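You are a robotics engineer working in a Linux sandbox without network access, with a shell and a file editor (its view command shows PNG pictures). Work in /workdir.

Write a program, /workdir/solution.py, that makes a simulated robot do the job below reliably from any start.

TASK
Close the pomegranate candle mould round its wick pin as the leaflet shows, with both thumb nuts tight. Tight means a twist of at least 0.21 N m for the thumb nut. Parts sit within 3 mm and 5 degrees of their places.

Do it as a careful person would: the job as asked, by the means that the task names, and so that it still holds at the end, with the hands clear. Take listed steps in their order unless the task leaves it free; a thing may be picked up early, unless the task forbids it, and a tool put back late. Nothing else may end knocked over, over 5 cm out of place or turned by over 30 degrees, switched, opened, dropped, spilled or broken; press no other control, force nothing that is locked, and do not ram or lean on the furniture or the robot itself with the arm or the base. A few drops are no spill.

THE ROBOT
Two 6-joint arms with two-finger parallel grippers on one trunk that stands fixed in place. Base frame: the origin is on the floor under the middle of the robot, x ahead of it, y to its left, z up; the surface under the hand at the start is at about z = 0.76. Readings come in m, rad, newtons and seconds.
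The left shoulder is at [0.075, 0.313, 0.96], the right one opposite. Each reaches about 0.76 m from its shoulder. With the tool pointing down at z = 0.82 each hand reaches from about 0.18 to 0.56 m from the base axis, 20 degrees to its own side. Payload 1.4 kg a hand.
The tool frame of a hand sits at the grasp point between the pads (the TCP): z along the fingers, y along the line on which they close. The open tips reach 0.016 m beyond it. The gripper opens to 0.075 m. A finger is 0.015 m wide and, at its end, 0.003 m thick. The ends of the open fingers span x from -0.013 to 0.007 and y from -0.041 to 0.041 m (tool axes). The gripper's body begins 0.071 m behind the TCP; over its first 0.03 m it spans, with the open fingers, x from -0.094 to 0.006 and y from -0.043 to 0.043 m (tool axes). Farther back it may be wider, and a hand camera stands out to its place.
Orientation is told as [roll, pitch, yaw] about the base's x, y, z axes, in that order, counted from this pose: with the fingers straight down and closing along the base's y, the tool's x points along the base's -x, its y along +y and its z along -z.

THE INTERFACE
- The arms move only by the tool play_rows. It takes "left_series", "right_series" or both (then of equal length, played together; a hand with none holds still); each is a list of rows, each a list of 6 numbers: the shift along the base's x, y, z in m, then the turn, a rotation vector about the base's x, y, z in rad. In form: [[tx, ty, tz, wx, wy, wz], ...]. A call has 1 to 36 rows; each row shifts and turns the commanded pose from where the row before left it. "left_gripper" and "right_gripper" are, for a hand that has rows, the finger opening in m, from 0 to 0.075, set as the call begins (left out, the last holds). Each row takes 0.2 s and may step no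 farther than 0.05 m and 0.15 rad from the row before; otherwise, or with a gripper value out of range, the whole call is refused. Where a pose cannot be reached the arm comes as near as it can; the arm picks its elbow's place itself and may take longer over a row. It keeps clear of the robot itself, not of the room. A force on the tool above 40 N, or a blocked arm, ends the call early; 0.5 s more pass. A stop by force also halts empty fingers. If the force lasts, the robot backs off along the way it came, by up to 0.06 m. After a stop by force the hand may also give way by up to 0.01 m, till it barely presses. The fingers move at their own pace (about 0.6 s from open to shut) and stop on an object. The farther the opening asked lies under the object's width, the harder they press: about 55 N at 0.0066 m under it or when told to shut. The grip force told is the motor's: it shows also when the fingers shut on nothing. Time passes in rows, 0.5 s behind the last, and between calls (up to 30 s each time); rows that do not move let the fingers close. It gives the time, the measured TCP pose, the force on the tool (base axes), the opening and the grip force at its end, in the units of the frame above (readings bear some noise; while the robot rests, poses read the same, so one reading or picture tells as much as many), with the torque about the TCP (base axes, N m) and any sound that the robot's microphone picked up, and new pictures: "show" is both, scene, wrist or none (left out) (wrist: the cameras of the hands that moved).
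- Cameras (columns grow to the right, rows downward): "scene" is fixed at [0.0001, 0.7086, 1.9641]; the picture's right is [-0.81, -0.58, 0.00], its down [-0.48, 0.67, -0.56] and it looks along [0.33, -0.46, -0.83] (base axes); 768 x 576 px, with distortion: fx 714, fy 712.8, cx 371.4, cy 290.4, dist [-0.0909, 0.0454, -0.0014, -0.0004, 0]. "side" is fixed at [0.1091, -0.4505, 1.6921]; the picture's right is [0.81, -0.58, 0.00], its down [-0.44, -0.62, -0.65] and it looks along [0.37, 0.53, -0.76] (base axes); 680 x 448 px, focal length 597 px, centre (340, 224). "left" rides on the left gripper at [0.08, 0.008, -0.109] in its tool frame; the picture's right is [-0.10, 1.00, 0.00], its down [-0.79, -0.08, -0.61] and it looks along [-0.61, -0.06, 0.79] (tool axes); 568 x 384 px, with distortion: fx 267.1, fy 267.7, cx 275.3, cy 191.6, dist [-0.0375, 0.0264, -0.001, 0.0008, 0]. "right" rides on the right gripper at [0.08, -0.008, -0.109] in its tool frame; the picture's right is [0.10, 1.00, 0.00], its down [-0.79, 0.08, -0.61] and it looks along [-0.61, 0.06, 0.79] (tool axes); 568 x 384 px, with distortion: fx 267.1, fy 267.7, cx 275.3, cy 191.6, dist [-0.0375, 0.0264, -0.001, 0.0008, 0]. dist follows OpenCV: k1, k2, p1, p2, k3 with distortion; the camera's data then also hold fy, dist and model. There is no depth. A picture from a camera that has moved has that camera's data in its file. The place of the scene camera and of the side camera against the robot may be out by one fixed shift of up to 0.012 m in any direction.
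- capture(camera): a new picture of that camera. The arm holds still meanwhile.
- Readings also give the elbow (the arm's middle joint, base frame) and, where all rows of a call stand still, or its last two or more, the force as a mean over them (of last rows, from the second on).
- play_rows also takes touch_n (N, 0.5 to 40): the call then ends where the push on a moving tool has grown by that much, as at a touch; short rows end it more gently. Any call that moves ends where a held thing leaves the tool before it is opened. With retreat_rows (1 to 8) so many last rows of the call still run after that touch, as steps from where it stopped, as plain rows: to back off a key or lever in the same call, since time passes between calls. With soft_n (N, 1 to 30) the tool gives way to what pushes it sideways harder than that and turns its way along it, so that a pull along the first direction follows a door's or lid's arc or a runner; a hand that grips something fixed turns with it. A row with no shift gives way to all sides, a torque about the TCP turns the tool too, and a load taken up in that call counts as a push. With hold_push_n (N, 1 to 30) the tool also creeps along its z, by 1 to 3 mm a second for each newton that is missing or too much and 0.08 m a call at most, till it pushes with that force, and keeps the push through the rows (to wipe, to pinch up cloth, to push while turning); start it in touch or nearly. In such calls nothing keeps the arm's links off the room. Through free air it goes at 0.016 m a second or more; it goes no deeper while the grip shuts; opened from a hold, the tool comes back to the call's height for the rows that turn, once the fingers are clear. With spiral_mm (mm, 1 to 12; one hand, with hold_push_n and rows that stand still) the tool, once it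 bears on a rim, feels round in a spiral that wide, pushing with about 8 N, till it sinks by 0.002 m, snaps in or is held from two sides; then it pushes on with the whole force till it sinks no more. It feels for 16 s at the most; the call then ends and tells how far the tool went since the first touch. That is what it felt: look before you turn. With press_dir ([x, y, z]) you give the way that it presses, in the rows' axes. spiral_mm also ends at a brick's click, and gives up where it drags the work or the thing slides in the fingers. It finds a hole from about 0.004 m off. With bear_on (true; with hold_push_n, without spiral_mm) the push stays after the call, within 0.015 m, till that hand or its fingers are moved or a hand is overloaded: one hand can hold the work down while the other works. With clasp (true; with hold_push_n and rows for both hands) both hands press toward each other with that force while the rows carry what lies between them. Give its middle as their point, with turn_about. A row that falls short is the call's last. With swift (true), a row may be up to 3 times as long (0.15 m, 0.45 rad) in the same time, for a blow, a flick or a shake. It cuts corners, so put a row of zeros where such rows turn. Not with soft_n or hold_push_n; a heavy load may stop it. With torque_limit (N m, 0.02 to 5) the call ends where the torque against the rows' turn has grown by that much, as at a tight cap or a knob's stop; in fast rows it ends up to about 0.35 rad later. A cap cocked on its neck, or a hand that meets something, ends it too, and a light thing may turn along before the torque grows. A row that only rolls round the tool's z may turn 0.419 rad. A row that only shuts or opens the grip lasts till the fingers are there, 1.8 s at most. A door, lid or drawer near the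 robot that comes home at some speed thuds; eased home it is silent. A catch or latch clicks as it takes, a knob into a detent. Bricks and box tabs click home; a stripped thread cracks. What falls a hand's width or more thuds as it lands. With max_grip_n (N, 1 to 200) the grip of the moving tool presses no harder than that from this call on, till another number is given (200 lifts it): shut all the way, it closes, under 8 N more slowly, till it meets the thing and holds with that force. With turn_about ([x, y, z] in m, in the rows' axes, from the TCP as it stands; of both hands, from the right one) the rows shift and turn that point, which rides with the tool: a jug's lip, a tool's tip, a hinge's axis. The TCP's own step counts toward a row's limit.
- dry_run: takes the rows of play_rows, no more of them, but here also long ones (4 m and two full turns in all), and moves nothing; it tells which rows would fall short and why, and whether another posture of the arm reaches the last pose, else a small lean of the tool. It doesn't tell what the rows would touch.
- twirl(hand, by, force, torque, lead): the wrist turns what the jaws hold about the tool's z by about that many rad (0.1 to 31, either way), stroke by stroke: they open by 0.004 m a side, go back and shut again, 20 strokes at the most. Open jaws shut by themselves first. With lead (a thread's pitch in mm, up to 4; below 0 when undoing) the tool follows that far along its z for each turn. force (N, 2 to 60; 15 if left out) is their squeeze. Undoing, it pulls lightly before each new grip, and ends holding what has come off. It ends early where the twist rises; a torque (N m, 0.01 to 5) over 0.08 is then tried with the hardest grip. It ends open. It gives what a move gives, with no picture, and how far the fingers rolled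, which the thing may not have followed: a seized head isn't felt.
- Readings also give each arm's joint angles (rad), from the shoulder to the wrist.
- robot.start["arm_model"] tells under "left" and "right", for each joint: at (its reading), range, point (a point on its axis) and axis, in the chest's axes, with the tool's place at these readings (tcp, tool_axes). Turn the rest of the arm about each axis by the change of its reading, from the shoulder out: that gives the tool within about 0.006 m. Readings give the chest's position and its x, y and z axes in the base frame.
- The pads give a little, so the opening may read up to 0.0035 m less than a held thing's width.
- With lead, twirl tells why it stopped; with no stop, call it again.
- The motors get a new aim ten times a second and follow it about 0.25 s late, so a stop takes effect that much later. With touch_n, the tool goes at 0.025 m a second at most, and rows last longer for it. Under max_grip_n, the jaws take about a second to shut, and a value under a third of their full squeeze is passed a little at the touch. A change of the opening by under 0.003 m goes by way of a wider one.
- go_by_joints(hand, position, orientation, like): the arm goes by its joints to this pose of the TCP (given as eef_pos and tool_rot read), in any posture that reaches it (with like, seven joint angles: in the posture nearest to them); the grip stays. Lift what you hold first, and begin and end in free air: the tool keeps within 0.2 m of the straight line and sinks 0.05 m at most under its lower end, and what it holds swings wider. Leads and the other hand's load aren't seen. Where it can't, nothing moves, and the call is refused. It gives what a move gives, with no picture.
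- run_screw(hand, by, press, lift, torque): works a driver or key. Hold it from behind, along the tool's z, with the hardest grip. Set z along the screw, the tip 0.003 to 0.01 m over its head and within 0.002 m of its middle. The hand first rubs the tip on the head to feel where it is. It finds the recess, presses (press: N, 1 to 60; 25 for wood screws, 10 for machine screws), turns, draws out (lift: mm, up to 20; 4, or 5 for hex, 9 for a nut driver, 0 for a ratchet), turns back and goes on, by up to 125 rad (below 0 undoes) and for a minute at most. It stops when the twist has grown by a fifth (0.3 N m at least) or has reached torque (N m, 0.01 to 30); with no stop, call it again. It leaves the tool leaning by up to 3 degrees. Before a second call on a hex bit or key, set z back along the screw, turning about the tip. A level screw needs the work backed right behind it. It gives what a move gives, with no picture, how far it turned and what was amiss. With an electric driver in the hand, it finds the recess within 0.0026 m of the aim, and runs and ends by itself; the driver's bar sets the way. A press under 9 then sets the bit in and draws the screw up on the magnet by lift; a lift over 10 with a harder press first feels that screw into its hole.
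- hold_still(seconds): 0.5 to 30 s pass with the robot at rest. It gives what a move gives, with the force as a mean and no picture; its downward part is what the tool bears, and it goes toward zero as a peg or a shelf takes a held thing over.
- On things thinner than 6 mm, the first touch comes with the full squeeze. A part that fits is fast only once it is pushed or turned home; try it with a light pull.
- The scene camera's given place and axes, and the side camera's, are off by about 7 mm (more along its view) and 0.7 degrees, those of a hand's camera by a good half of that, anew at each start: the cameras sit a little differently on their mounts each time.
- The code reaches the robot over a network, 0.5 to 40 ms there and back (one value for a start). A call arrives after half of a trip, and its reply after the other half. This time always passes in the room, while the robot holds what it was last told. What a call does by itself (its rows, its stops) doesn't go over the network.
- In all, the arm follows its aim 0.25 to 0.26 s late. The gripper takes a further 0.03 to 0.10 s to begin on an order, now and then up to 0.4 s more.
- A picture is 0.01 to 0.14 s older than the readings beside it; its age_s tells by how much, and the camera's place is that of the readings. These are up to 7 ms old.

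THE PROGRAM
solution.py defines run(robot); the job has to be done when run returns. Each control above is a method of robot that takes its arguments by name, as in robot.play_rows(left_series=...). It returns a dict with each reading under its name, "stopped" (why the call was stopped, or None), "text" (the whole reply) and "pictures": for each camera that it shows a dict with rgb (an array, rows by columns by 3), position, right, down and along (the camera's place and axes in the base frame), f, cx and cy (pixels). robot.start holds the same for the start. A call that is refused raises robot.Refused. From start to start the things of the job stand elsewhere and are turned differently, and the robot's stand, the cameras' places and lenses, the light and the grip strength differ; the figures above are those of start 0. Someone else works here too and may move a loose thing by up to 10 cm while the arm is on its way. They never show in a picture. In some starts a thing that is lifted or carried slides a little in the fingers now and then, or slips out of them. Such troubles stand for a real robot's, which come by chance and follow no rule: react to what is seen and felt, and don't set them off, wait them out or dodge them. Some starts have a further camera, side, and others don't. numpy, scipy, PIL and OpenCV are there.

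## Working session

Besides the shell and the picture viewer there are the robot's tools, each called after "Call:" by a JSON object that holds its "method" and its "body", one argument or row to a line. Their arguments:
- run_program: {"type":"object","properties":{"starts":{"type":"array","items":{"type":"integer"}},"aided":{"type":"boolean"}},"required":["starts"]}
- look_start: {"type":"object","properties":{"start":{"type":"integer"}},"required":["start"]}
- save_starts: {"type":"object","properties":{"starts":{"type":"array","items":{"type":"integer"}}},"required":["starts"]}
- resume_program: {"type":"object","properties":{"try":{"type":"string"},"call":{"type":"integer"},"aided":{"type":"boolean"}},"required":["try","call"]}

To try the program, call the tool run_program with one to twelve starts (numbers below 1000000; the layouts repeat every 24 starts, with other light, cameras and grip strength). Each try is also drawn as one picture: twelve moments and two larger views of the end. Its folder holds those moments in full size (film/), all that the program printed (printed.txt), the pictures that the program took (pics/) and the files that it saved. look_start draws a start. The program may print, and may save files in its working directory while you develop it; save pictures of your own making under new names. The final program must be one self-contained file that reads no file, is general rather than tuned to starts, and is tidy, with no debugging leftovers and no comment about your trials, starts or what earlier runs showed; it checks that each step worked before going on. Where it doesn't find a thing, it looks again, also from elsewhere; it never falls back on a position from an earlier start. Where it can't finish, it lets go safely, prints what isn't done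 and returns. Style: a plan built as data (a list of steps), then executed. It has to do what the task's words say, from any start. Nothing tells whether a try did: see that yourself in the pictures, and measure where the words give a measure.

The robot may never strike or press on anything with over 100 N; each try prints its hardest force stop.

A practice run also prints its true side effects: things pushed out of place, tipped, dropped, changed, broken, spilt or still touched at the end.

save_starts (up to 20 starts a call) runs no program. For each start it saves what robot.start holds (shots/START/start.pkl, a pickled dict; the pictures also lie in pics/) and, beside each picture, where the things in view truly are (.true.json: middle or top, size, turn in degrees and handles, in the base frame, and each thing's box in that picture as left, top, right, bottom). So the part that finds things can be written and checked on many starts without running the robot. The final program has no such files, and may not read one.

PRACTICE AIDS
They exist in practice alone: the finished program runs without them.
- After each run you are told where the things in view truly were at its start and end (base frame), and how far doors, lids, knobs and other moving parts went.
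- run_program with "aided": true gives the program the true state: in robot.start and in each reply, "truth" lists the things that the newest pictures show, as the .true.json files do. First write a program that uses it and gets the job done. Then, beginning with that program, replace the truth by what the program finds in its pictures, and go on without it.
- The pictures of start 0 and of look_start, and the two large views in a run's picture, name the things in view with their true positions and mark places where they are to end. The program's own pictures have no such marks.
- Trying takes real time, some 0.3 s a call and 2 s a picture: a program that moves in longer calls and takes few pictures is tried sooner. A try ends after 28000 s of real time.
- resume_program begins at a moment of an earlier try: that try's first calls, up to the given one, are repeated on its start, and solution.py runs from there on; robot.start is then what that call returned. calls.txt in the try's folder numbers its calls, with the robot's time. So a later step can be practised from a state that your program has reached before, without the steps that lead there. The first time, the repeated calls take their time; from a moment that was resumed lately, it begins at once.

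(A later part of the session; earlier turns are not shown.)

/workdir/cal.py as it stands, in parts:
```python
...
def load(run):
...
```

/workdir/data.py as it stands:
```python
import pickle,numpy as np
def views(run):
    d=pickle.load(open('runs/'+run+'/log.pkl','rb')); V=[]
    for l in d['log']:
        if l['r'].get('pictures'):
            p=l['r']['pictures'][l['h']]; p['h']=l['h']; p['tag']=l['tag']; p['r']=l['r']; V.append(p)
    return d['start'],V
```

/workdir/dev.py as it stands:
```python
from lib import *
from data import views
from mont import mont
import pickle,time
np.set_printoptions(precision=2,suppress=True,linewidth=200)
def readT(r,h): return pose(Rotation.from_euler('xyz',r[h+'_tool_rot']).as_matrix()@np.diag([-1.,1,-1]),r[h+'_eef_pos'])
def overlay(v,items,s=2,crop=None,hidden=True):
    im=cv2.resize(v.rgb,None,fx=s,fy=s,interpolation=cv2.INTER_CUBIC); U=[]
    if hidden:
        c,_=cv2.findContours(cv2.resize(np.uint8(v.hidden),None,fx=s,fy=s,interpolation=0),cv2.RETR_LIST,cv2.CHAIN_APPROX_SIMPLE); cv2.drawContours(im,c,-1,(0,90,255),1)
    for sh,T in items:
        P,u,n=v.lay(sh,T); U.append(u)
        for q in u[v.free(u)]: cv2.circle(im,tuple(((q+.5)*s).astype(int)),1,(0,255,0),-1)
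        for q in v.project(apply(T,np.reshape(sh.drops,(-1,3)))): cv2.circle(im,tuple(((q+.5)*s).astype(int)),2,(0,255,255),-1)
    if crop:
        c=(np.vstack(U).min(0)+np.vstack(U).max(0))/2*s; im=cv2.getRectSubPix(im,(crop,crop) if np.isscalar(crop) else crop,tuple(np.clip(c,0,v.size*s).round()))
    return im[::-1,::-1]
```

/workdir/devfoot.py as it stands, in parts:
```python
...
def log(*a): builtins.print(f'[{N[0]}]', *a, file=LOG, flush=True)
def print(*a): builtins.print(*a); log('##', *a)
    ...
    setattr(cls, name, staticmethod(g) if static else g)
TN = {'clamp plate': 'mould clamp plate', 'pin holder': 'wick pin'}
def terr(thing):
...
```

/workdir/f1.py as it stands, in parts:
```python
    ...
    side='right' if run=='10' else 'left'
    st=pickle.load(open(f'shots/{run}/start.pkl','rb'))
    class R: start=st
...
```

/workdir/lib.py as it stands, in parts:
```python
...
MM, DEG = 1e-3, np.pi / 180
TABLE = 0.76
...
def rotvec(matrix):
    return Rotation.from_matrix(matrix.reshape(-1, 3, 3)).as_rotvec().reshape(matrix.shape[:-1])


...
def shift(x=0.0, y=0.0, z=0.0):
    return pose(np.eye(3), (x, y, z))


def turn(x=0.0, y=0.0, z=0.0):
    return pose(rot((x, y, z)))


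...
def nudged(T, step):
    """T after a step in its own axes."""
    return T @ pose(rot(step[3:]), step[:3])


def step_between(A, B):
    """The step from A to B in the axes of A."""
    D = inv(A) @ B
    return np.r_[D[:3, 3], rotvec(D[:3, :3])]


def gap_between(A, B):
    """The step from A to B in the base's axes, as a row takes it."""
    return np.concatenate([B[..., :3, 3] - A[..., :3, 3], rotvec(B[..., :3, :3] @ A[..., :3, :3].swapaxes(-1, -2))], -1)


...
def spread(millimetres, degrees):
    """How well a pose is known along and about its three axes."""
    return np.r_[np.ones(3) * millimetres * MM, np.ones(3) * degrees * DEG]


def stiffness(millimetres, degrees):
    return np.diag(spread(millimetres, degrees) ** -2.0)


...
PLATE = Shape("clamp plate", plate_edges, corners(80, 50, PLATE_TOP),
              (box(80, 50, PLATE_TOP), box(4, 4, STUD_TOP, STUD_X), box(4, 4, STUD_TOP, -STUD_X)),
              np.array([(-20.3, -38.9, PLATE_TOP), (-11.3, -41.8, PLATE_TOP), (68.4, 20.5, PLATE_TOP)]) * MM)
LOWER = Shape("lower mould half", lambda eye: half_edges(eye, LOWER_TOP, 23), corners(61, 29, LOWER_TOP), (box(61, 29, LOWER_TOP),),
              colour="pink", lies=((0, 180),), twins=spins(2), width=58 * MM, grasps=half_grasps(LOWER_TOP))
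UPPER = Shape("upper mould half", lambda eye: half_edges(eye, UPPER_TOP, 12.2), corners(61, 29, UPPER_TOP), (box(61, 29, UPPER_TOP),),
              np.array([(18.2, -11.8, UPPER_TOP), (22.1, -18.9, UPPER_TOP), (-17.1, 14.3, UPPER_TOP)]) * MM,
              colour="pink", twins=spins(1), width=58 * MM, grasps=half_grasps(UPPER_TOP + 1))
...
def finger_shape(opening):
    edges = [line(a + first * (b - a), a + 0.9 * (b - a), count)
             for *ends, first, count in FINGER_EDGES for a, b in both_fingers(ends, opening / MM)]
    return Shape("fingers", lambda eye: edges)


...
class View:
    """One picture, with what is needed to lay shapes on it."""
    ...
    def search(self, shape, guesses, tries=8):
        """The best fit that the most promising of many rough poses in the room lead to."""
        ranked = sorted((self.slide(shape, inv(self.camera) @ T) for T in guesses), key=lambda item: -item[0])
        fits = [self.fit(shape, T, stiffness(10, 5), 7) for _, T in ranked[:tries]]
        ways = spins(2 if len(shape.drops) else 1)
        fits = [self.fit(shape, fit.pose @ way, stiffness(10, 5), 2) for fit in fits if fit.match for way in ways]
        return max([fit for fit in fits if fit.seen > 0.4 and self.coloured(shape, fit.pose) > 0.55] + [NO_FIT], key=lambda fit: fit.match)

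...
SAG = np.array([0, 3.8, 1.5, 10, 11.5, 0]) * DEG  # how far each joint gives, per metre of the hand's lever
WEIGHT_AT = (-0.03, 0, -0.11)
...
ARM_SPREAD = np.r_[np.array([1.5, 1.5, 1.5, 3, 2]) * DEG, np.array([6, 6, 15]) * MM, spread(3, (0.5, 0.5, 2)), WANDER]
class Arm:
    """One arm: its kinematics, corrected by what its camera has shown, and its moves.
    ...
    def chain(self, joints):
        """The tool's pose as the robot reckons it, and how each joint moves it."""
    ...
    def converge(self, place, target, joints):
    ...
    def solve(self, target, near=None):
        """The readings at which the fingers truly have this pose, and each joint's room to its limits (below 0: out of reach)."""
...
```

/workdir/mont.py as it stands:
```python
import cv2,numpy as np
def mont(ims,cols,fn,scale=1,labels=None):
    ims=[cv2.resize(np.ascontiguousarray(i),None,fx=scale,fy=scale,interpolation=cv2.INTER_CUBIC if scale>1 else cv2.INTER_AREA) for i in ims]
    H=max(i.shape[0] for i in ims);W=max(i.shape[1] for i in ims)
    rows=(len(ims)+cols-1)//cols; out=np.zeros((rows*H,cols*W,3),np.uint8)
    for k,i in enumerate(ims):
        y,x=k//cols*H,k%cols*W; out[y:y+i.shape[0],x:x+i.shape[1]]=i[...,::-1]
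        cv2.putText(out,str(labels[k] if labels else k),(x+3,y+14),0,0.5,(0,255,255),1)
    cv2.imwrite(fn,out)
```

```bash
cd /workdir; for s in 3 1 5 6; do echo "== $s"; awk '/touch .*entry 7/{t=$0; buf=""} / line | felt /{buf=buf"\n"$0} /resists/{m=split(buf,L,"\n"); print t; print L[2]; print L[3] "  " substr(L[4],20); print L[5] "  " substr(L[6],20); print $0}' runs/022_start$s/log.txt | cut -c1-125 | grep -B4 "resists False" | grep -v "^--\|resists" | head -$([ $s = 3 ] && echo 4 || echo 12); done; grep "^\[2[89][0-9]\]\|^\[30[0-9]\]\|^\[3[12][0-9]\]" runs/022_start1/log.txt | grep -v "line\|felt" | tail -22 | cut -c1-130
```

```text
== 3
[233]  touch [0. 0.] [ 0.2 -0.3  7.2] entry 7
[234]   line z867.8  lag[-0.2  0.8  4.9  0.1 -0.4  0.9] F[-0.6 -1.4  1.7] Tz0.08 w26.1
[235]   line z869.2  lag[ 0.1  0.8 -1.7  0.1 -0.4  0.6] F[-5.3 -4.6 -8.6] Tz0.02 w26.1  force -8.800 z869.2
[237]   line z870.2  lag[ 0.   1.4 -4.8 -0.  -0.1  0.5] F[ -4.1  -4.1 -11.8] Tz0.01 w26.1  force -7.800 z870.6
== 1
[306]  touch [0. 0.] [0.4 1.5 5.9] entry 7
[307]   line z865.4  lag[ 0.4 -0.3  4.3 -0.3 -0.4  0.5] F[1.2 1.1 6.7] Tz0.01 w26.0
[308]   line z866.5  lag[ 0.5 -0.  -2.6 -0.3 -0.2  0.1] F[-2.6 -4.3 -5. ] Tz0.03 w26.0  force -4.100 z866.5
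[310]   line z867.7  lag[ 0.5  0.2 -5.4 -0.2  0.  -0.1] F[ 3.5  3.  -4.7] Tz0.01 w26.0  force -5.300 z867.7
[320]  touch [2. 0.] [1.8 2.  2.3] entry 7
[321]   line z863.2  lag[ 0.4  1.3  1.8  0.7 -0.1  0.4] F[2.4 2.4 0.4] Tz0.02 w25.7
[322]   line z868.5  lag[-0.6  1.8 -0.9  0.5  0.3  0.5] F[-1.2 -3.  -0.2] Tz-0.01 w25.7  force -0.900 z868.5
[324]   line z873.5  lag[0.1 2.  0.1 0.6 0.1 0.4] F[-2.5 -1.7 -0.4] Tz0.00 w25.7  force 0.000 z873.5
== 5
[316]  touch [0. 0.] [-0.9 -0.5  6.2] entry 7
[317]   line z867.1  lag[-0.7 -1.8  4.4 -0.6 -0.4  1.1] F[1.3 0.3 4.4] Tz0.08 w26.1
[318]   line z868.9  lag[-1.  -0.8 -1.7 -0.6 -0.2  0.6] F[ 5.1  4.  -1.9] Tz0.03 w26.1  force -3.200 z868.9
[320]   line z869.8  lag[-0.5 -0.7 -4.8 -0.6 -0.1  0.5] F[ 5.   3.6 -5.6] Tz0.06 w26.1  force -5.000 z869.8
== 6
[461]  touch [0. 0.] [-0.9  0.2  6.9] entry 7
[462]   line z863.3  lag[ 0.2 -1.3  4.8 -0.3 -0.5  0.9] F[-4.  -5.1  4.8] Tz0.04 w25.9
[463]   line z865.0  lag[ 0.5 -0.9 -1.5 -0.7 -0.3  0.6] F[-2.9 -5.3 -2.8] Tz0.00 w25.9  force -4.500 z865.0
[465]   line z865.5  lag[ 0.8 -0.9 -5.  -0.7  0.   0.4] F[-4.7 -7.  -7.8] Tz-0.01 w25.9  force -6.200 z865.6
[285]     thumb nut m0.57 s1.00 [-1.7 -0.  -0.3  0.1  0.2 -1. ] sur3.0 err[22.5 32.1 -4.6] tilt 2.5/3
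[294]  look r [ 665.6 -300.3  896.6]
[294]     held m0.69 [-0.4  0.2  0.3 -0.1 -0.7  0.1] w26.0 err[25.3 31.1 -3.4] tilt 1.9/4
[297]  look r [437.5  93.  893.4]
[297]     held m0.63 [-0.7  0.3  0.7 -0.1 -0.3 -0. ] w26.0 err[ 4.4 21.5  0.3] tilt 1.4/4
[297]     clamp pla m0.60 s0.25 [0.5 1.4 0.7 0.2 0.3 0.6] sur2.4 err[ 4.9 24.4 -1.3] tilt 0.1/0
[297]     MISS lower mou m0.00 s0.00 
[297]     upper mou m0.73 s0.92 [ 0.5  0.2 -0.6 -0.3 -0.3  0.2] sur2.3 err[ 5.4 23.3 -0.3] tilt 0.1/0
[302]  look r [497.5  76.2 884.1]
[302]     held m0.63 [-0.8  0.3  0.9 -0.1 -0.5  0. ] w26.0 err[ 4.7 24.9 -2. ] tilt 0.1/2
[302]     clamp pla m0.65 s0.26 [ 1.7 -0.5 -0.4  0.  -0.8 -0.2] sur3.2 err[ 4.9 24.4 -1.4] tilt 0.1/0
[302]     lower mou m0.84 s0.41 [-0.  -0.3 -0.2  0.1  0.  -0. ] sur0.9 err[ 5.3 23.5 -0.5] tilt 0.7/0
[302]     upper mou m0.73 s0.97 [ 0.3 -0.7 -1.5 -0.1 -0.   0.1] sur3.4 err[ 5.3 23.5 -0.6] tilt 0.1/0
[306]  touch [0. 0.] [0.4 1.5 5.9] entry 7
[312]  resists False
[316]  look r [495.   69.5 871.7]
[316]     held m0.62 [-0.8  0.3  0.9 -0.  -4.2 -0. ] w25.7 err[ 7.  25.2  2.5] tilt 1.2/1
[316]     MISS clamp pla m0.00 s0.00 
[316]     lower mou m0.62 s0.82 [-0.3  1.3  0.3  0.8  0.9 -0.6] sur4.2 err[ 7.6 28.7 -1.4] tilt 0.7/1
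[316]     MISS upper mou m0.72 s0.99 sur10.3
[320]  touch [2. 0.] [1.8 2.  2.3] entry 7
[326]  resists False
```

```bash
cd /workdir; python3 - <<'EOF'
import cv2
from mont import mont
ims=[cv2.imread(f'runs/022_start11/o{n}.jpg')[...,::-1] for n in (215,218)]
ims=[cv2.resize(i[330:768,230:930],None,fx=1.15,fy=1.15) for i in ims]
mont(ims,2,'v/a.png',1,['215','218'])
EOF
```

```text
(no output)
```

View /workdir/v/a.png

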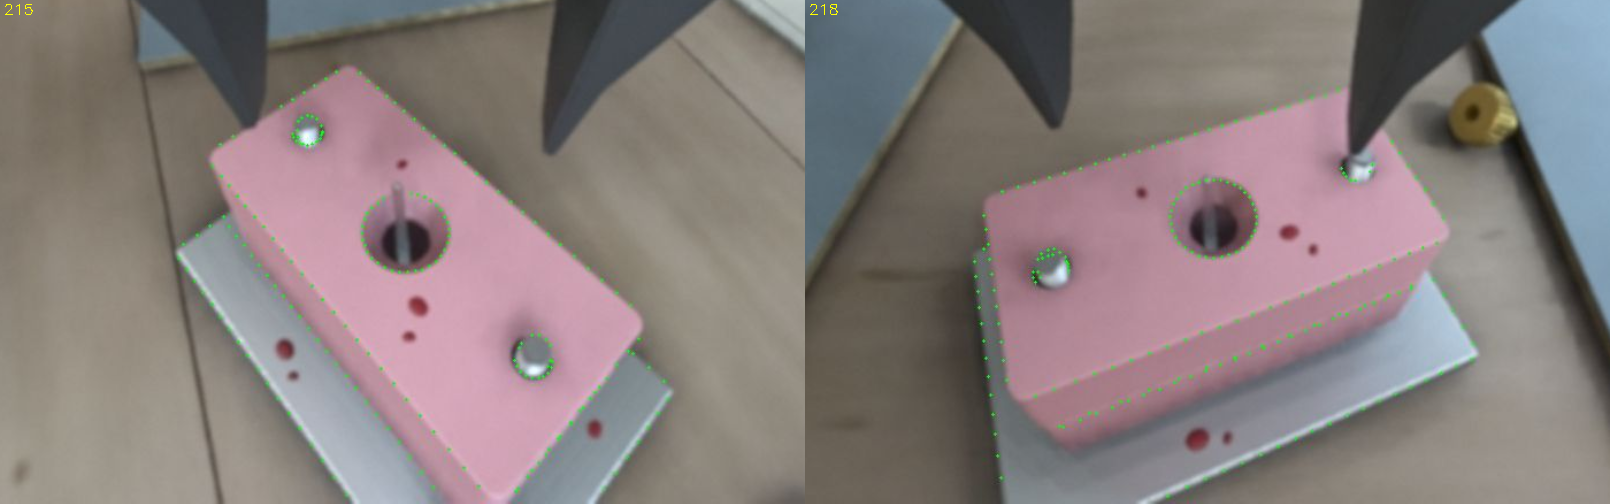

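```bash
cd /workdir; cat > c6.py <<'EOF'
from dev import *
import glob,itertools
DATA={}
for run in (1,2,3,5,6,7,10,11,13,16,19):
    st=pickle.load(open(f'shots/{run}/start.pkl','rb'))
    class R: start=st
    arms={s:Arm(R,s) for s in ('left','right')}
    rows=[]; first=None
    sides={int(l.split(']')[0][1:]):l.split()[2] for l in open(f'runs/022_start{run}/log.txt') if ' look ' in l}
    for f in sorted(glob.glob(f'runs/022_start{run}/v*.pkl'),key=lambda f:int(f.split('/v')[1][:-4])):
        n=int(f.split('/v')[1][:-4]); d=pickle.load(open(f,'rb'))
        tr=[t for t in d['truth'] if t['name']=='mould clamp plate']
        if not tr: continue
        t=tr[0]
        if first is None: first=t; print(t) if run==1 else 0
        if norm(np.subtract(t['centre'],first['centre']))>0.0006: continue
        side={'l':'left','r':'right'}[sides[n]]; arm=arms[side]
        v=View(d['p']); rep=v.camera.copy(); v.hidden=d['hidden']; v.camera=d['cam']
        yaw=[t[k] for k in t if 'turn' in k or 'yaw' in k][0]
        P=shift(*t['centre'][:2],TABLE)@turn(z=yaw*DEG)
        scr=[]
        for u in d['truth']:
            if 'half' in u['name'] and norm(np.subtract(u['centre'],t['centre'])[:2])<0.003 and u['centre'][2]<0.825:
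                scr.append((shift(z=0.014 if 'lower' in u['name'] else 0.048),(LOWER if 'lower' in u['name'] else UPPER).boxes[0]))
        sh=replace(PLATE,screens=scr)
        fit=v.search(sh,[shift(x,y)@P for x in (0,-.015,.015) for y in (0,-.02,.02)],4)
        if fit.match<0.62 or fit.seen<0.6: continue
        tool=rep@inv(arm.lens)
        q=arm.solve(tool)[0]; q=arm.converge(lambda q:arm.chain(q)[0],tool,q)[0]
        rows.append((n,side,q,fit.pose,fit.info,len(scr),P))
    DATA[run]=rows; print(run,len(rows),sum(r[1]=='left' for r in rows),flush=True)
pickle.dump(DATA,open('c6.pkl','wb'))
EOF
python3 c6.py
```

```text
{'name': 'mould clamp plate', 'centre': [0.447, 0.057, 0.803], 'size': [0.16, 0.1, 0.085], 'yaw': 179.0, 'tilt': 0, 'foot_top_z': [0.76, 0.845]}
1 25 16
2 100 16
3 34 22
5 27 18
6 75 64
7 33 17
10 73 7
11 50 12
13 35 28
16 32 13
19 39 18
```

```bash
cd /workdir; cat > c7.py <<'EOF'
from dev import *
import lib
from scipy.optimize import least_squares
DATA=pickle.load(open('c6.pkl','rb')); SAG0=lib.SAG.copy()
def fingers(arm,q,e,sag):
    T,J=arm.chain(q); w=T[...,:3,:3]@WEIGHT_AT
    lever=J[...,2]+J[...,3]*w[...,1:2]-J[...,4]*w[...,:1]
    T=arm.chain(q+np.r_[e[:5],0]-sag*lever)[0]
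    return shift(*e[5:8])@nudged(T,e[8:14])
def solve(arm,rows,extra):
    Q=np.array([r[2] for r in rows]); F=np.array([r[3] for r in rows]); P=rows[0][6]
    sig=np.r_[ARM_SPREAD[:14],.002,.002,.02,extra]
    def res(x,raw=False):
        p=x*sig; sag=SAG0*(1+p[17])*(1+np.r_[0,p[18:22],0])
        q=Q+(Q-Q.mean(0))*p[22:28]
        C=fingers(arm,q,p[:14],sag)@arm.lens; PP=shift(p[14],p[15])@P@turn(z=p[16])
        g=gap_between(PP@inv(F),C)  # camera pose errors
        pred=inv(C)@PP; d=np.array([step_between(f@shift(z=.04),t@shift(z=.04)) for f,t in zip(F,pred)])
        if raw: return d/spread(1,1),p
        return np.r_[(d/spread(.6,.35)).ravel(),x]
    s=least_squares(res,np.zeros(len(sig)),loss='soft_l1',f_scale=2.0); return res(s.x,True)
if __name__=='__main__':
  for run,rows in DATA.items():
    st=pickle.load(open(f'shots/{run}/start.pkl','rb'))
    class R: start=st
    for side in ('left','right'):
        rr=[r for r in rows if r[1]==side][:24]
        if len(rr)<10: continue
        arm=Arm(R,side); out=''
        for extra in (np.zeros(11),np.r_[.5,np.zeros(10)],np.r_[.5,[.5]*4,np.zeros(6)],np.r_[.5,np.zeros(4),[.03]*6]):
            d,p=solve(arm,rr,extra+1e-9); out+=' | %.2f %.2f'%(np.sqrt((d[:,:3]**2).sum(1).mean()),np.sqrt((d[:,3:]**2).sum(1).mean()))
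            if extra[0] and not extra[1:].any(): out+=' k%.2f'%p[17]
        print(run,side[0],len(rr),out,p[22:28]*100,flush=True)
EOF
python3 c7.py
```

```text
1 l 16  | 1.12 44.98 | 1.08 44.98 k-0.63 | 1.07 44.98 | 0.94 44.98 [ 0.37  1.44  1.87  1.27  2.49 -0.36]
2 l 16  | 1.74 44.96 | 1.79 44.97 k-0.37 | 1.79 44.97 | 1.56 44.92 [-0.6   1.59  1.84  1.35  1.4   0.13]
2 r 24  | 1.70 36.68 | 1.67 36.68 k-0.62 | 1.68 36.68 | 1.60 36.68 [-0.16 -2.28 -0.72  0.66  0.41 -0.4 ]
3 l 22  | 1.41 0.42 | 1.38 0.42 k-0.41 | 1.38 0.42 | 1.37 0.42 [-0.4  -0.21  0.47  0.7   0.14 -0.23]
3 r 12  | 1.57 0.46 | 1.43 0.43 k-0.60 | 1.42 0.43 | 1.42 0.42 [-0.39 -0.54  0.08  0.14 -0.63 -0.17]
5 l 18  | 1.00 42.39 | 0.94 42.39 k-0.68 | 0.93 42.39 | 0.87 42.40 [-2.09 -0.38  0.27  0.86 -1.57  0.28]
6 l 24  | 1.21 0.35 | 1.20 0.36 k-0.39 | 1.18 0.34 | 1.10 0.30 [-4.55 -1.3   0.84  1.36 -0.35 -0.6 ]
6 r 11  | 0.79 1.08 | 0.76 1.05 k-0.43 | 0.77 1.03 | 0.67 0.94 [ 0.95 -0.45 -0.61  1.35  0.93  0.3 ]
7 l 17  | 1.67 61.66 | 1.51 61.66 k-0.83 | 1.53 61.66 | 1.48 61.67 [-0.72 -0.44  0.05 -1.01 -1.69  0.09]
7 r 16  | 1.17 0.59 | 1.16 0.57 k-0.67 | 1.15 0.57 | 1.09 0.56 [-2.37 -0.08  0.87  1.19  1.78 -0.24]
10 r 24  | 0.89 0.28 | 0.90 0.28 k-0.36 | 0.83 0.27 | 0.75 0.26 [-4.1  -1.35  0.39  1.35  1.48 -0.21]
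11 l 12  | 1.75 73.31 | 1.66 73.32 k-0.53 | 1.66 73.32 | 1.61 73.17 [ 0.14  0.52  0.71  0.31  0.31 -0.87]
11 r 24  | 1.33 36.53 | 1.31 36.53 k-0.49 | 1.29 36.53 | 1.26 36.50 [-0.76  0.25  0.12 -1.55  1.44 -0.26]
13 l 24  | 1.31 0.64 | 1.32 0.63 k-0.09 | 1.30 0.61 | 1.32 0.58 [-0.82 -0.33 -0.11 -0.29  0.59 -0.24]
16 l 13  | 1.05 49.76 | 1.05 49.76 k-0.35 | 1.06 49.76 | 0.99 49.80 [-1.75 -0.5   0.68  0.29 -0.58  0.1 ]
16 r 19  | 3.59 58.35 | 3.58 58.35 k-0.70 | 3.54 58.35 | 3.59 58.30 [-1.64 -1.31 -0.04  1.73  2.61 -0.  ]
19 l 18  | 1.86 42.35 | 1.85 42.35 k-0.31 | 1.83 42.35 | 1.48 42.35 [ 0.3   1.46  3.22  3.15  1.44 -0.15]
19 r 21  | 1.42 78.46 | 1.40 78.46 k-0.66 | 1.41 78.46 | 1.38 78.20 [-2.42 -0.97  1.97  2.74  1.23 -0.26]
```

```bash
cd /workdir; cat > c8.py <<'EOF'
from c7 import *
for run,rows in DATA.items():
    st=pickle.load(open(f'shots/{run}/start.pkl','rb'))
    class R: start=st
    for side in ('left','right'):
        arm=Arm(R,side); rr=[]
        for r in rows:
            if r[1]!=side: continue
            T=arm.fingers(r[2])@arm.lens@r[3]
            if T[:3,0]@r[6][:3,0]<0: r=r[:3]+(r[3]@turn(z=np.pi),)+r[4:]
            rr.append(r)
        rr=rr[:24]
        if len(rr)<10: continue
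        out=''
        for extra in (np.zeros(11),np.r_[.5,np.zeros(10)],np.r_[.5,[.5]*4,np.zeros(6)],np.r_[.5,np.zeros(4),[.03]*6]):
            d,p=solve(arm,rr,extra+1e-9); out+=' | %.2f %.2f'%(np.sqrt((d[:,:3]**2).sum(1).mean()),np.sqrt((d[:,3:]**2).sum(1).mean()))
            if extra[0] and not extra[1:].any(): out+=' k%.2f'%p[17]; d1=d; p1=p
        print(run,side[0],len(rr),out,(p1[:5]/DEG).round(1),flush=True)
        if (run,side) in ((11,'right'),(19,'left')):
            for r,e in zip(rr,d1): print('     ',r[0],r[5],r[2].round(2),e.round(1))
EOF
python3 c8.py
```

```text
1 l 16  | 1.13 0.54 | 1.09 0.54 k-0.64 | 1.08 0.54 | 0.94 0.53 [ 0.2 -0.7  0.4 -1.6  0.3]
2 l 16  | 1.76 0.47 | 1.80 0.45 k-0.35 | 1.80 0.45 | 1.57 0.44 [-0.1 -2.   0.3 -0.9  0.6]
2 r 24  | 1.70 0.64 | 1.67 0.62 k-0.61 | 1.68 0.62 | 1.59 0.60 [-0.3 -1.  -1.2  2.6  1.4]
3 l 22  | 1.41 0.42 | 1.38 0.42 k-0.41 | 1.38 0.42 | 1.37 0.42 [-0.5 -1.9  0.3  1.8 -0.9]
3 r 12  | 1.57 0.46 | 1.43 0.43 k-0.60 | 1.42 0.43 | 1.42 0.42 [-0.9 -0.5 -0.7  3.1 -0.4]
5 l 18  | 1.00 0.44 | 0.93 0.45 k-0.69 | 0.93 0.45 | 0.86 0.45 [ 0.1 -0.9  0.7  0.5  0.6]
6 l 24  | 1.21 0.35 | 1.20 0.36 k-0.39 | 1.18 0.34 | 1.10 0.30 [ 0.7 -2.1  1.5  0.   3. ]
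6 r 11  | 0.79 1.08 | 0.76 1.05 k-0.43 | 0.77 1.03 | 0.67 0.94 [-0.5 -1.8  0.5 -3.1 -2. ]
7 l 17  | 1.67 0.63 | 1.51 0.57 k-0.84 | 1.53 0.58 | 1.47 0.55 [ 0.3 -1.3  0.4  0.3  1. ]
7 r 16  | 1.17 0.59 | 1.16 0.57 k-0.67 | 1.15 0.57 | 1.09 0.56 [-0.1 -1.   0.8  0.5  1.5]
10 r 24  | 0.89 0.28 | 0.90 0.28 k-0.36 | 0.83 0.27 | 0.75 0.26 [ 0.8 -1.2  0.1  1.8  2.1]
11 l 12  | 1.74 0.61 | 1.64 0.61 k-0.56 | 1.64 0.61 | 1.59 0.62 [-0.9  0.8 -1.1  1.7 -0.7]
11 r 24  | 1.32 1.23 | 1.30 1.22 k-0.51 | 1.29 1.22 | 1.26 1.20 [ 0.5 -1.1 -1.8 -3.1  1.3]
      33 0 [ 0.46  0.69  1.25  1.13  1.55 -0.02] [-0.2  0.5  0.5  0.  -0.   0.1]
      34 0 [ 0.46  0.69  1.25  1.13  1.55 -0.02] [-0.2  0.5  0.5  0.1 -0.1  0.1]
      37 0 [ 0.48  0.81  1.04  1.31  1.47 -0.88] [ 0.5  0.4  0.4  0.1  0.2 -0. ]
      40 0 [0.43 0.81 1.03 1.32 1.62 0.85] [ 0.4 -0.3 -0.8  0.7 -0.6  0.2]
      43 0 [0.53 0.38 1.77 0.69 1.73 0.42] [ 1.2 -1.   0.5 -0.1 -0.  -0.1]
      75 0 [ 0.13  0.84  0.99  1.18  1.36 -0.7 ] [-1.4 -0.2  0.5  0.2 -0.3  0.1]
      95 0 [-0.18  0.2   1.85  1.1   1.54 -0.01] [-1.3  0.7  0.9 -0.4 -0.4 -0.2]
      98 0 [ 0.14  0.38  1.74  1.03  1.54 -0.02] [ 0.   0.1  0.1 -0.5  0.2  0.2]
      196 1 [0.11 0.5  1.51 1.21 1.61 0.33] [ 0.5  1.2 -0.6 -0.1  0.4  0.2]
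      215 2 [ 0.5   0.93  0.82  1.42  1.49 -0.57] [ 0.  -0.   0.4  0.6 -0.  -0.2]
      218 2 [0.41 0.93 0.83 1.41 1.57 0.53] [-0.3 -0.7 -1.1  0.3 -0.4  0.2]
      221 2 [ 0.5   0.91  0.86  1.39  1.49 -0.57] [ 0.3 -0.1 -0.1  0.6 -0.1 -0.1]
      224 2 [0.42 0.91 0.85 1.39 1.58 0.53] [-0.5 -0.4 -0.5  0.2 -0.2  0.2]
      265 2 [0.22 0.62 1.35 1.02 1.56 0.05] [ 0.7 -0.1  0.3  0.7  0.5  0.2]
      270 2 [0.35 0.66 1.33 1.02 1.6  0.18] [-0.8 -0.2  0.6  0.5  0.1  0.3]
      311 2 [ 0.81  0.15  1.92  1.09  1.53 -0.05] [-0.6 -1.4 -0.3  2.2 -1.8  1.1]
      314 2 [ 0.8   0.38  1.74  1.04  1.53 -0.04] [-0.7 -0.4 -0.6 -0.8 -0.6 -0. ]
      494 2 [ 0.71  0.63  1.32  1.13  1.52 -0.17] [-1.2  0.9 -2.9  0.2  0.2  0.2]
      499 2 [ 0.58  0.67  1.3   1.11  1.5  -0.29] [ 0.8  0.   1.   0.8 -0.1 -0.3]
      513 2 [ 0.58  0.68  1.28  1.11  1.5  -0.3 ] [ 0.6 -0.3 -0.1  0.3 -0.1 -0.3]
      527 2 [ 0.58  0.7   1.26  1.12  1.5  -0.28] [ 0.4 -0.4 -0.2  0.2 -0.4 -0.3]
      555 2 [ 0.58  0.68  1.29  1.1   1.51 -0.28] [-0.2 -0.6  1.6 -0.8 -1.7 -0.6]
      569 2 [ 0.58  0.68  1.3   1.09  1.5  -0.28] [ 1.2  1.  -0.8 -2.7 -0.6 -0.4]
      583 2 [ 0.58  0.69  1.28  1.11  1.51 -0.28] [ 0.3  0.9 -0.9 -2.8 -0.6 -0.3]
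13 l 24  | 1.31 0.64 | 1.32 0.63 k-0.09 | 1.30 0.61 | 1.32 0.58 [ 0.1 -2.4  0.  -2.1 -0.5]
16 l 13  | 1.06 0.39 | 1.05 0.39 k-0.39 | 1.06 0.37 | 0.98 0.33 [ 0.7 -2.3  0.3 -1.3  1.2]
16 r 19  | 3.58 1.43 | 3.57 1.42 k-0.73 | 3.53 1.43 | 3.53 1.40 [ 0.6 -0.6 -1.3  3.7  3.7]
19 l 18  | 1.87 0.75 | 1.86 0.76 k-0.33 | 1.84 0.75 | 1.49 0.75 [-0.1 -1.  -0.6 -1.1 -0.5]
      3 0 [ 0.66  0.84  0.91  1.26  1.57 -0.  ] [ 1.1 -0.4 -1.2  0.7  0.  -0.1]
      6 0 [ 0.61  0.91  0.84  1.26  1.57 -0.  ] [ 0.3  0.3 -0.9  0.5 -0.   0.1]
      7 0 [ 0.61  0.91  0.84  1.26  1.57 -0.  ] [ 0.3  0.3 -1.   0.6 -0.   0.1]
      10 0 [ 0.6   0.96  0.74  1.34  1.42 -0.92] [ 0.3 -1.1  1.2  0.1  0.5  0. ]
      13 0 [0.62 0.94 0.8  1.32 1.73 0.88] [-1.7  1.1 -0.7 -0.1  0.4  0.1]
      16 0 [0.69 0.51 1.56 0.69 1.78 0.44] [-1.2  0.2 -1.6 -0.   0.5  0.1]
      19 0 [ 0.62  0.93  0.79  1.24  1.51 -0.36] [ 0.9 -0.8  0.5  0.6  0.2  0.2]
      43 0 [0.13 0.8  0.92 1.35 1.58 0.01] [-0.7  0.6  4.3  0.1 -0.1  0.2]
      46 0 [0.24 0.59 1.4  1.09 1.58 0.01] [-1.3 -0.   1.   0.1 -0.1  0.3]
      104 1 [0.6  0.98 0.69 1.31 1.69 0.54] [ 0.7 -0.7  0.2  0.3 -0.  -0.2]
      107 1 [ 0.63  0.97  0.72  1.29  1.47 -0.59] [-1.1  0.2  0.9  0.4 -0.   0.2]
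      132 1 [ 0.61  0.74  1.28  0.76  1.53 -0.16] [ 0.8  0.5 -3.  -0.3 -0.  -0.3]
      143 1 [0.6  0.98 0.72 1.3  1.7  0.57] [ 0.7 -0.2  0.2  0.3  0.1 -0.2]
      146 1 [ 0.63  0.98  0.72  1.29  1.47 -0.56] [-1.4  0.6  0.6  0.6 -0.3  0.2]
      498 2 [0.5  0.94 0.79 1.35 1.64 0.56] [ 0.2 -0.6  0.8 -0.2  0.1 -0.5]
      501 2 [ 0.58  0.95  0.75  1.37  1.53 -0.55] [-0.5 -0.4  0.   0.2  0.4 -0.1]
      557 2 [0.6  0.96 0.75 1.27 1.69 0.56] [ 0.6 -0.7  0.4 -0.6  0.2 -0.4]
      560 2 [ 0.63  0.97  0.73  1.28  1.47 -0.57] [ 0.4  0.8 -1.6 -2.2  1.   0.3]
19 r 21  | 1.39 1.19 | 1.38 1.13 k-0.62 | 1.38 1.13 | 1.35 1.09 [-0.5 -1.5  0.8 -0.1 -1.2]
```

```bash
cd /workdir; awk '/STEP get the right/{f=1} /STEP put the/{f=0} f{print}' runs/022_start11/log.txt | grep -v " rec \|spot_\|fingers" | cut -c1-130; grep -h " sur" runs/022_start{3,5,13,19,7}/log.txt | grep -v MISS | awk '{for(i=1;i<=NF;i++) if($i ~ /^sur/){k=$2; v=substr($i,4); n[k]++; s[k]+=v*v; if(v>4.5)h[k]++}} END{for(k in n) print k,n[k],sqrt(s[k]/n[k]),h[k]}'
```

```text
[20] == STEP get the right arm's bearings 63s
[24]  look r [418.9 -23.6 892.4]
[27]  look r [407.6  93.6 894.3]
[30]  look r [ 416.3 -155.5  891.4]
[30]     clamp pla m0.62 s1.00 [  3.3 -18.  -21.8  -7.2   1.2   1.3] sur3.1 err[11.3  9.  -0.5] tilt 0.0/0
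[33]  look r [435.9 -99.2 893.4]
[34]  look r [435.9 -99.2 893.4]
[34]     clamp pla m0.65 s0.97 [ 3.2 -1.9  3.2 -0.2 -0.  -0.1] sur5.7 err[17.2 17.5 -0.5] tilt 0.0/0
[37]  look r [460.2 -86.7 892.8]
[37]     clamp pla m0.69 s0.94 [-5.9 -0.2 -0.5  0.1 -0.6  0.2] sur3.2 err[12.6 15.9 -0.5] tilt 0.0/0
[40]  look r [449.1 -77.2 892.6]
[40]     clamp pla m0.69 s0.94 [ 0.4 -0.4  0.6 -0.4  0.8 -0.2] sur2.1 err[11.7 15.1 -0.5] tilt 0.0/0
[43]  look r [407.7 -87.1 892.3]
[43]     clamp pla m0.74 s0.97 [-0.9 -2.4  3.8  0.5 -0.1  0.1] sur4.0 err[ 8.4 13.  -0.5] tilt 0.0/0
[46]  look r [452.9 -82.5 893.2]
[46]     clamp pla m0.61 s0.92 [ 2.1 -0.7 -0.4 -0.4  0.  -0. ] sur3.0 err[ 8.4 12.6 -0.5] tilt 0.0/0
[46] == STEP find the parts 145s
[50]  look l [472.9 273.3 921.9]
[53]  look l [423.2 222.2 891. ]
[53]     lower mou m0.85 s0.92 [ 0.1  0.  -0.1 -0.2  0.1  0. ] sur0.1 err[-5.1 11.9  0.2] tilt 0.1/0
[56]  look l [554.9 153.9 892.9]
[56]     pin holde m0.83 s1.00 [-0.1  0.  -0.1 -0.5 -0.8 -0. ] sur0.3 err[-4.3 16.8 -3.9] tilt 0.8/1
[59]  look l [473.5 272.4 919.7]
[63]  look r [ 485.6 -274.1  916.2]
[66]  look r [ 526.8 -420.8  893.7]
[69]  look r [ 521.6 -421.3  891.3]
[69]     thumb nut m0.77 s1.00 [-0.1 -0.1 -0.  -0.6  0.8 -0. ] sur0.2 err[17.3 10.6 -0.8] tilt 0.5/0
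[72]  look r [ 537.1 -211.   894.4]
[75]  look r [ 532.2 -215.2  891.1]
[78]  look r [ 531.9 -211.1  893.1]
[78]     thumb nut m0.63 s1.00 [-0.  0. -0.  0. -0.  0.] sur0.0 err[10.5 14.   0.6] tilt 62.2/62
[81]  look r [ 533.4 -117.8  895.6]
[84]  look r [ 543.8 -402.2  907. ]
[88]  look l [545.7 170.7 908. ]
[91]  look l [543.5 385.7 905.5]
[95]  look r [ 342.9 -340.3  922.4]
[98]  look r [ 380.8 -240.8  892.4]
[98]     upper mou m0.80 s0.97 [-0.  -0.  -0.  -3.2 -6.8 -0.2] sur2.5 err[13.8  9.5  3.4] tilt 7.2/7
wick 60 2.05605 
lower 155 2.36623 7
## 1 0 1
== 4 0 4
thumb 92 1.63936 1
upper 116 2.3708 3
pin 26 1.85286 
clamp 227 2.91235 17
```

```bash
cd /workdir; python3 - <<'EOF'
import cv2
from mont import mont
ims=[cv2.imread(f'runs/022_start11/o{n:03d}.jpg')[...,::-1] for n in (30,34)]
ims=[cv2.resize(i[300:768,250:900],None,fx=1.2,fy=1.2) for i in ims]
mont(ims,2,'v/a.png',1,['30','34'])
EOF
```

```text
(no output)
```

View /workdir/v/a.png

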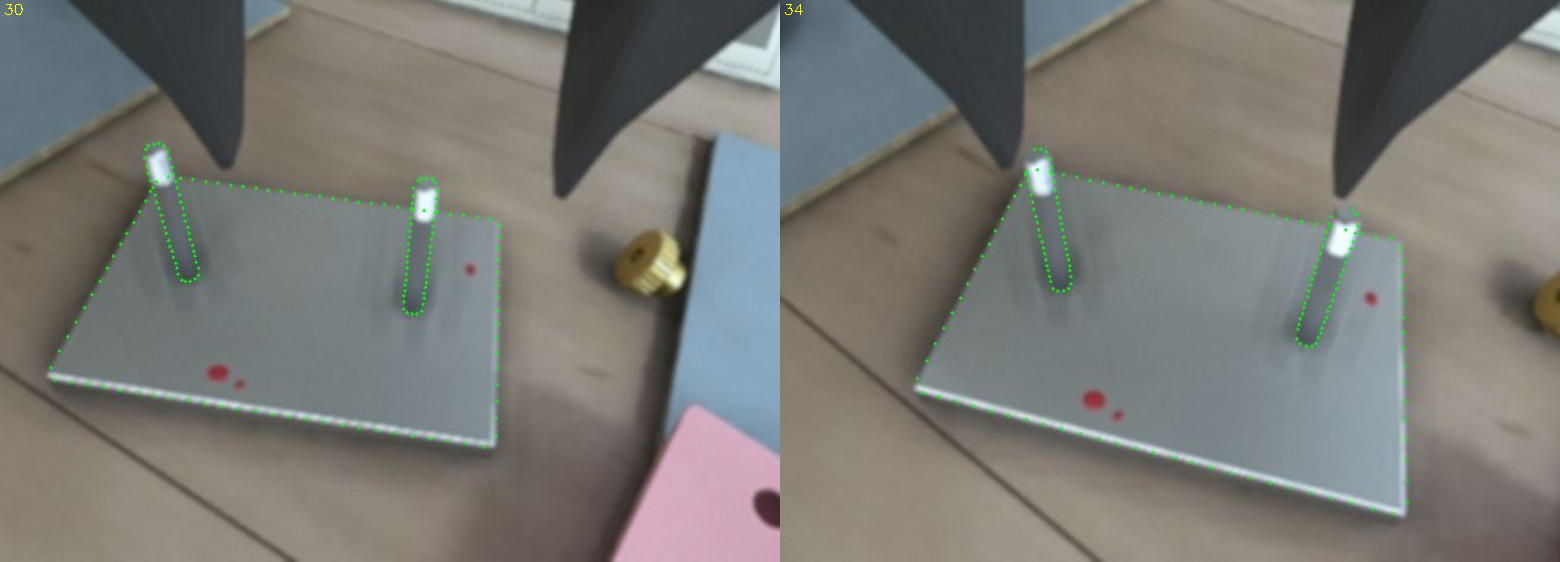

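```bash
cd /workdir; cat > c9.py <<'EOF'
from c7 import *
import itertools
sets=[]
for run,rows in DATA.items():
    st=pickle.load(open(f'shots/{run}/start.pkl','rb'))
    class R: start=st
    for side in ('left','right'):
        arm=Arm(R,side); rr=[]
        v=View(st['pictures'][side]); sh=finger_shape(arm.opening)
        f=max([v.fit(sh,inv(arm.lens)@shift(*np.array(o)*MM),stiffness(5,0.05),12) for o in itertools.product((-4,0,4),repeat=3)],key=lambda f:f.match)
        arm.lens=inv(f.pose)
        for r in rows:
            if r[1]!=side or r[5]==2: continue
            T=arm.fingers(r[2])@arm.lens@r[3]
            if T[:3,0]@r[6][:3,0]<0: r=r[:3]+(r[3]@turn(z=np.pi),)+r[4:]
            rr.append(r)
        if len(rr)>=7: sets.append((arm,rr[:20]))
sig=np.r_[ARM_SPREAD[:14],.001,.001,.01]
def res(arm,rows,x,sag):
    Q=np.array([r[2] for r in rows]); F=np.array([r[3] for r in rows]); P=rows[0][6]; p=x*sig
    C=fingers(arm,Q,p[:14],sag)@arm.lens; PP=shift(p[14],p[15])@P@turn(z=p[16])
    D=inv(F@shift(z=.04))@inv(C)@PP@shift(z=.04); d=np.c_[D[:,:3,3],rotvec(D[:,:3,:3])]
    return np.r_[(d/spread(.7,.3)).ravel(),x]
n=len(sig)
def allres(z): return np.concatenate([res(a,r,z[6+i*n:6+(i+1)*n],z[:6]*DEG*np.array([0,1,1,1,1,0])) for i,(a,r) in enumerate(sets)])
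from scipy.sparse import lil_matrix
S=lil_matrix((len(allres(np.zeros(6+n*len(sets)))),6+n*len(sets))); k=0
for i,(a,r) in enumerate(sets):
    m=6*len(r)+n; S[k:k+m,1:5]=1; S[k:k+m,6+i*n:6+(i+1)*n]=1; k+=m
s=least_squares(allres,np.r_[SAG0/DEG,np.zeros(n*len(sets))],jac_sparsity=S,loss='soft_l1',f_scale=2.,max_nfev=40,x_scale=np.r_[np.ones(6)*3,np.ones(n*len(sets))])
J=s.jac.toarray(); C=np.linalg.pinv(J.T@J)
print(len(sets),s.cost,s.x[:6],np.sqrt(np.diag(C))[:6]); X=s.x[6:].reshape(-1,n); print(X.mean(0)); print(X.std(0))
k=0; R=[]
for a,r in sets: R.append(s.fun[k:k+6*len(r)].reshape(-1,6)*spread(.7,.3)/spread(1,1)); k+=6*len(r)+n
R=np.vstack(R); print(R.std(0),np.median(abs(R),0)*1.48)
EOF
python3 c9.py
```

```text
21 685.9248310233627 [ 0.    1.23  0.24  7.45 -7.23  0.  ] [0.   0.28 0.95 1.51 3.37  nan]
[-0.02 -0.55 -0.21  0.13  0.26 -0.05  0.14 -0.17  0.52  0.13  0.15 -0.22 -0.62  0.15 -0.   -0.02  0.04]
[0.33 0.43 0.48 0.71 0.69 1.22 0.53 0.36 0.39 0.73 0.58 0.56 0.48 1.05 0.15 0.08 0.33]
[0.76 0.54 0.94 0.31 0.27 0.16] [0.78 0.52 0.58 0.28 0.18 0.17]/workdir/c9.py:32: RuntimeWarning: invalid value encountered in sqrt
  print(len(sets),s.cost,s.x[:6],np.sqrt(np.diag(C))[:6]); X=s.x[6:].reshape(-1,n); print(X.mean(0)); print(X.std(0))
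```

```bash
cd /workdir; for s in 1 2 3 5 6 11 13 16 19; do echo "== $s"; awk '/STEP stand/{f=1} /STEP close/{f=0} f' runs/022_start$s/log.txt | grep "grasp\|held\|touch" | cut -c1-110; done; grep -h "held" runs/022_start*/log.txt | grep -v STOP | sed 's/\[ */[/g' | awk '{gsub(/[\[\]]/," "); if (($4>3||$4<-3||$6>3||$6<-3||$8>4||$8<-4)) print}' | cut -c1-120 | head -20
```

```text
== 1
[137]  grasp wick pin left lean10 [ 0.  0. 55.] (0, 0.02) 2.1s
[154]     held m0.76 [-0.1 -0.2  0.   0.1 -0.1 -0. ] w1.8 err[-2.5 26.3 -5.2] tilt 2.0/1
[157]     held m0.69 [ 0.3 -0.3  0.1  0.1  0.1 -0. ] w1.8 err[ 4.  24.6 -4.7] tilt 0.2/1
[162]     held m0.66 [ 0.2 -0.1  0.  -0.1 -0.1  0. ] w1.8 err[ 4.8 22.7 -5. ] tilt 0.4/1
[167]  touch [0. 0.] [ 0.3 -0.1  1.4] entry 10
== 2
[127]  grasp wick pin left lean10 [ 0.  0. 55.] (0, 0.02) 2.0s
[144]     held m0.75 [ 0.1  0.1  0.2 -0.1  0.1  0. ] w1.5 err[ 4.8  2.4 -5. ] tilt 0.7/2
[147]     held m0.81 [-0.4  0.   0.1 -0.  -0.1 -0. ] w1.5 err[ 9.3  3.2 -3.4] tilt 0.8/1
[153]     held m0.75 [0. 0. 0. 0. 0. 0.] w1.5 err[16.2 -0.9 -0.4] tilt 5.4/1
[157]  touch [0. 0.] [ 0.1  0.3 11.2] entry 10
[160]     held m0.75 [0. 0. 0. 0. 0. 0.] w1.5 err[11.1  0.2 -6.2] tilt 0.7/6
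[164]  touch [2. 0.] [3.6 0.2 3.4] entry 10
== 3
[105]  grasp wick pin left lean0 [ 0.  0. 55.] (0, 0.02) 2.0s
[123]     held m0.47 [ 0.3 -0.4  0.   0.2  0.1  0. ] w1.5 err[ 0.6 -1.6  1.1] tilt 12.5/13
[126]     held m0.16 [ 0.3 -0.4  0.   0.2  0.1  0. ] w1.5 err[-10.8   0.2  -0.8] tilt 0.8/1
[131]     held m0.46 [ 3.1 -0.5  0.7  0.3  1.4  0. ] w1.5 err[-11.9  -3.4  -0.6] tilt 1.5/1
[135]  touch [0. 0.] [-0.4 -1.6  0.8] entry 10
== 5
[106]  grasp wick pin left lean5 [ 0.  0. 55.] (0, 0.02) 2.6s
[123]     held m0.87 [-1.6 -0.3 -0.5  0.2 -0.8  0. ] w1.3 err[ -9.5 -12.4  -2.8] tilt 11.8/13
[126]     held m0.72 [-1.6 -0.4 -0.5  0.2 -0.8  0. ] w1.3 err[-16.9  -1.2   2.1] tilt 0.4/1
[131]     held m0.52 [-1.3 -0.5 -0.5  0.3 -0.7  0. ] w1.3 err[-19.3  -2.7  -0.5] tilt 0.7/2
[135]  touch [0. 0.] [-0.4 -0.4  2. ] entry 10
== 6
[227]  grasp wick pin left lean0 [ 0.  0. 55.] (0, 0.02) 1.9s
[245]     held m0.63 [0. 0. 0. 0. 0. 0.] w1.8 err[-4.9 19.7 -4.7] tilt 4.5/1
[249]     held m0.63 [ 0.  -0.1 -0.   0.1  0.   0. ] w1.8 err[-5.9  8.7 -3.6] tilt 0.6/5
[254]     held m0.63 [0. 0. 0. 0. 0. 0.] w1.8 err[-0.7 11.4 -9.8] tilt 0.4/5
[258]  touch [0. 0.] [-1.4 -0.3  5.4] entry 10
[264]     held m0.61 [ 1.7  0.2  0.3 -0.2  0.7 -0. ] w1.8 err[ 1.3 13.  -9.5] tilt 1.8/6
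[268]  touch [2. 0.] [ 1.1  2.2 -0.4] entry 10
== 11
[139]  grasp wick pin left lean25 [ 0.  0. 55.] (0, 0.02) 1.8s
[156]     held m0.64 [ 1.6 -0.4 -0.1  0.1  0.6 -0. ] w1.7 err[-2.  18.2 -3.7] tilt 2.2/2
[159]     held m0.86 [-0.7 -0.4 -0.2  0.2 -0.4 -0.1] w1.7 err[ 6.7 13.9 -0.7] tilt 1.8/2
[164]     held m0.79 [-0.8 -0.4 -0.2  0.2 -0.3 -0.1] w1.8 err[ 9.9 12.1  1.2] tilt 0.5/1
[168]  touch [0. 0.] [0.6 0.2 2.5] entry 10
== 13
[134]  grasp wick pin left lean15 [ 0.  0. 55.] (0, 0.02) 1.8s
[137]  grasp wick pin left lean30 [ 0.  0. 55.] (0, 0.02) 1.8s
[155]     held m0.82 [-1.5 -0.5 -0.   0.3 -0.6 -0.2] w2.0 err[ 2.  -7.8 -1.2] tilt 1.6/2
[158]     held m0.56 [-1.4 -0.4 -0.1  0.1 -0.7 -0. ] w2.0 err[-1.6 -3.   0.2] tilt 0.3/1
[163]     held m0.48 [-0.1 -0.5 -0.2  0.3  0.  -0.2] w2.0 err[-1.6 -4.2 -0.4] tilt 0.6/1
[167]  touch [0. 0.] [-0.6  0.1  1.2] entry 10
== 16
[127]  grasp wick pin left lean15 [ 0.  0. 55.] (0, 0.02) 2.0s
[144]     held m0.75 [ 1.9  0.   0.3 -0.1  0.8  0. ] w1.8 err[  8.5 -10.9  -3. ] tilt 0.9/1
[147]     held m0.82 [ 1.8  0.1  0.3 -0.1  0.8  0. ] w1.8 err[ 3.  -7.7 -0.8] tilt 0.7/0
[152]     held m0.76 [ 2.  -0.1  0.1 -0.   0.9  0. ] w1.8 err[ 1.3 -6.8 -1.3] tilt 0.7/0
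[156]  touch [0. 0.] [0.9 0.3 0.9] entry 10
== 19
[107]  grasp wick pin left lean20 [ 0.  0. 55.] (0, 0.02) 1.8s
[124]     held m0.84 [ 1.3 -0.5 -0.   0.2  0.6 -0.1] w1.5 err[-15.6  28.8  -1.4] tilt 1.6/3
[127]     held m0.67 [ 2.4 -0.6 -0.2  0.3  1.1 -0.1] w1.5 err[-7.8 28.   0.4] tilt 0.0/3
[132]     held m0.79 [ 2.6 -0.6  0.   0.3  1.2 -0.1] w1.5 err[-8.5 25.4 -0.4] tilt 0.5/3
[136]  touch [0. 0.] [ 1.2 -0.8  0.8] entry 10
 316      held m0.62  -0.8  0.3  0.9 -0.  -4.2 -0.   w25.7 err 7.  25.2  2.5  tilt 1.2/1
 330      held m0.69  -1.2  0.2  1.5  0.  -4.9 -0.1  w25.7 err 6.7 23.5 -0.1  tilt 0.6/0
 385      held m0.67  -0.2  0.   2.4  0.2  4.4 -0.   w26.3 err 6.6 21.1  5.6  tilt 0.8/6
 388      held m0.71  0.3 -0.1  3.1  0.1  5.7 -0.   w25.6 err 6.  23.1  1.7  tilt 8.9/14
 330      held m0.68  1.4  0.   0.4 -0.   5.9  0.   w26.1 err -3.  -5.6  1.   tilt 6.0/9
 131      held m0.46  3.1 -0.5  0.7  0.3  1.4  0.   w1.5 err -11.9  -3.4  -0.6  tilt 1.5/1
 271      held m0.71  1.9 -0.1  3.1  0.3  6.8 -0.1  w25.5 err -6.8 -3.3  4.5  tilt 3.2/7
 675      held m0.67  1.3  0.2  1.4 -0.2 -4.2  0.   w25.8 err 1.2 8.2 1.8  tilt 4.4/11
```

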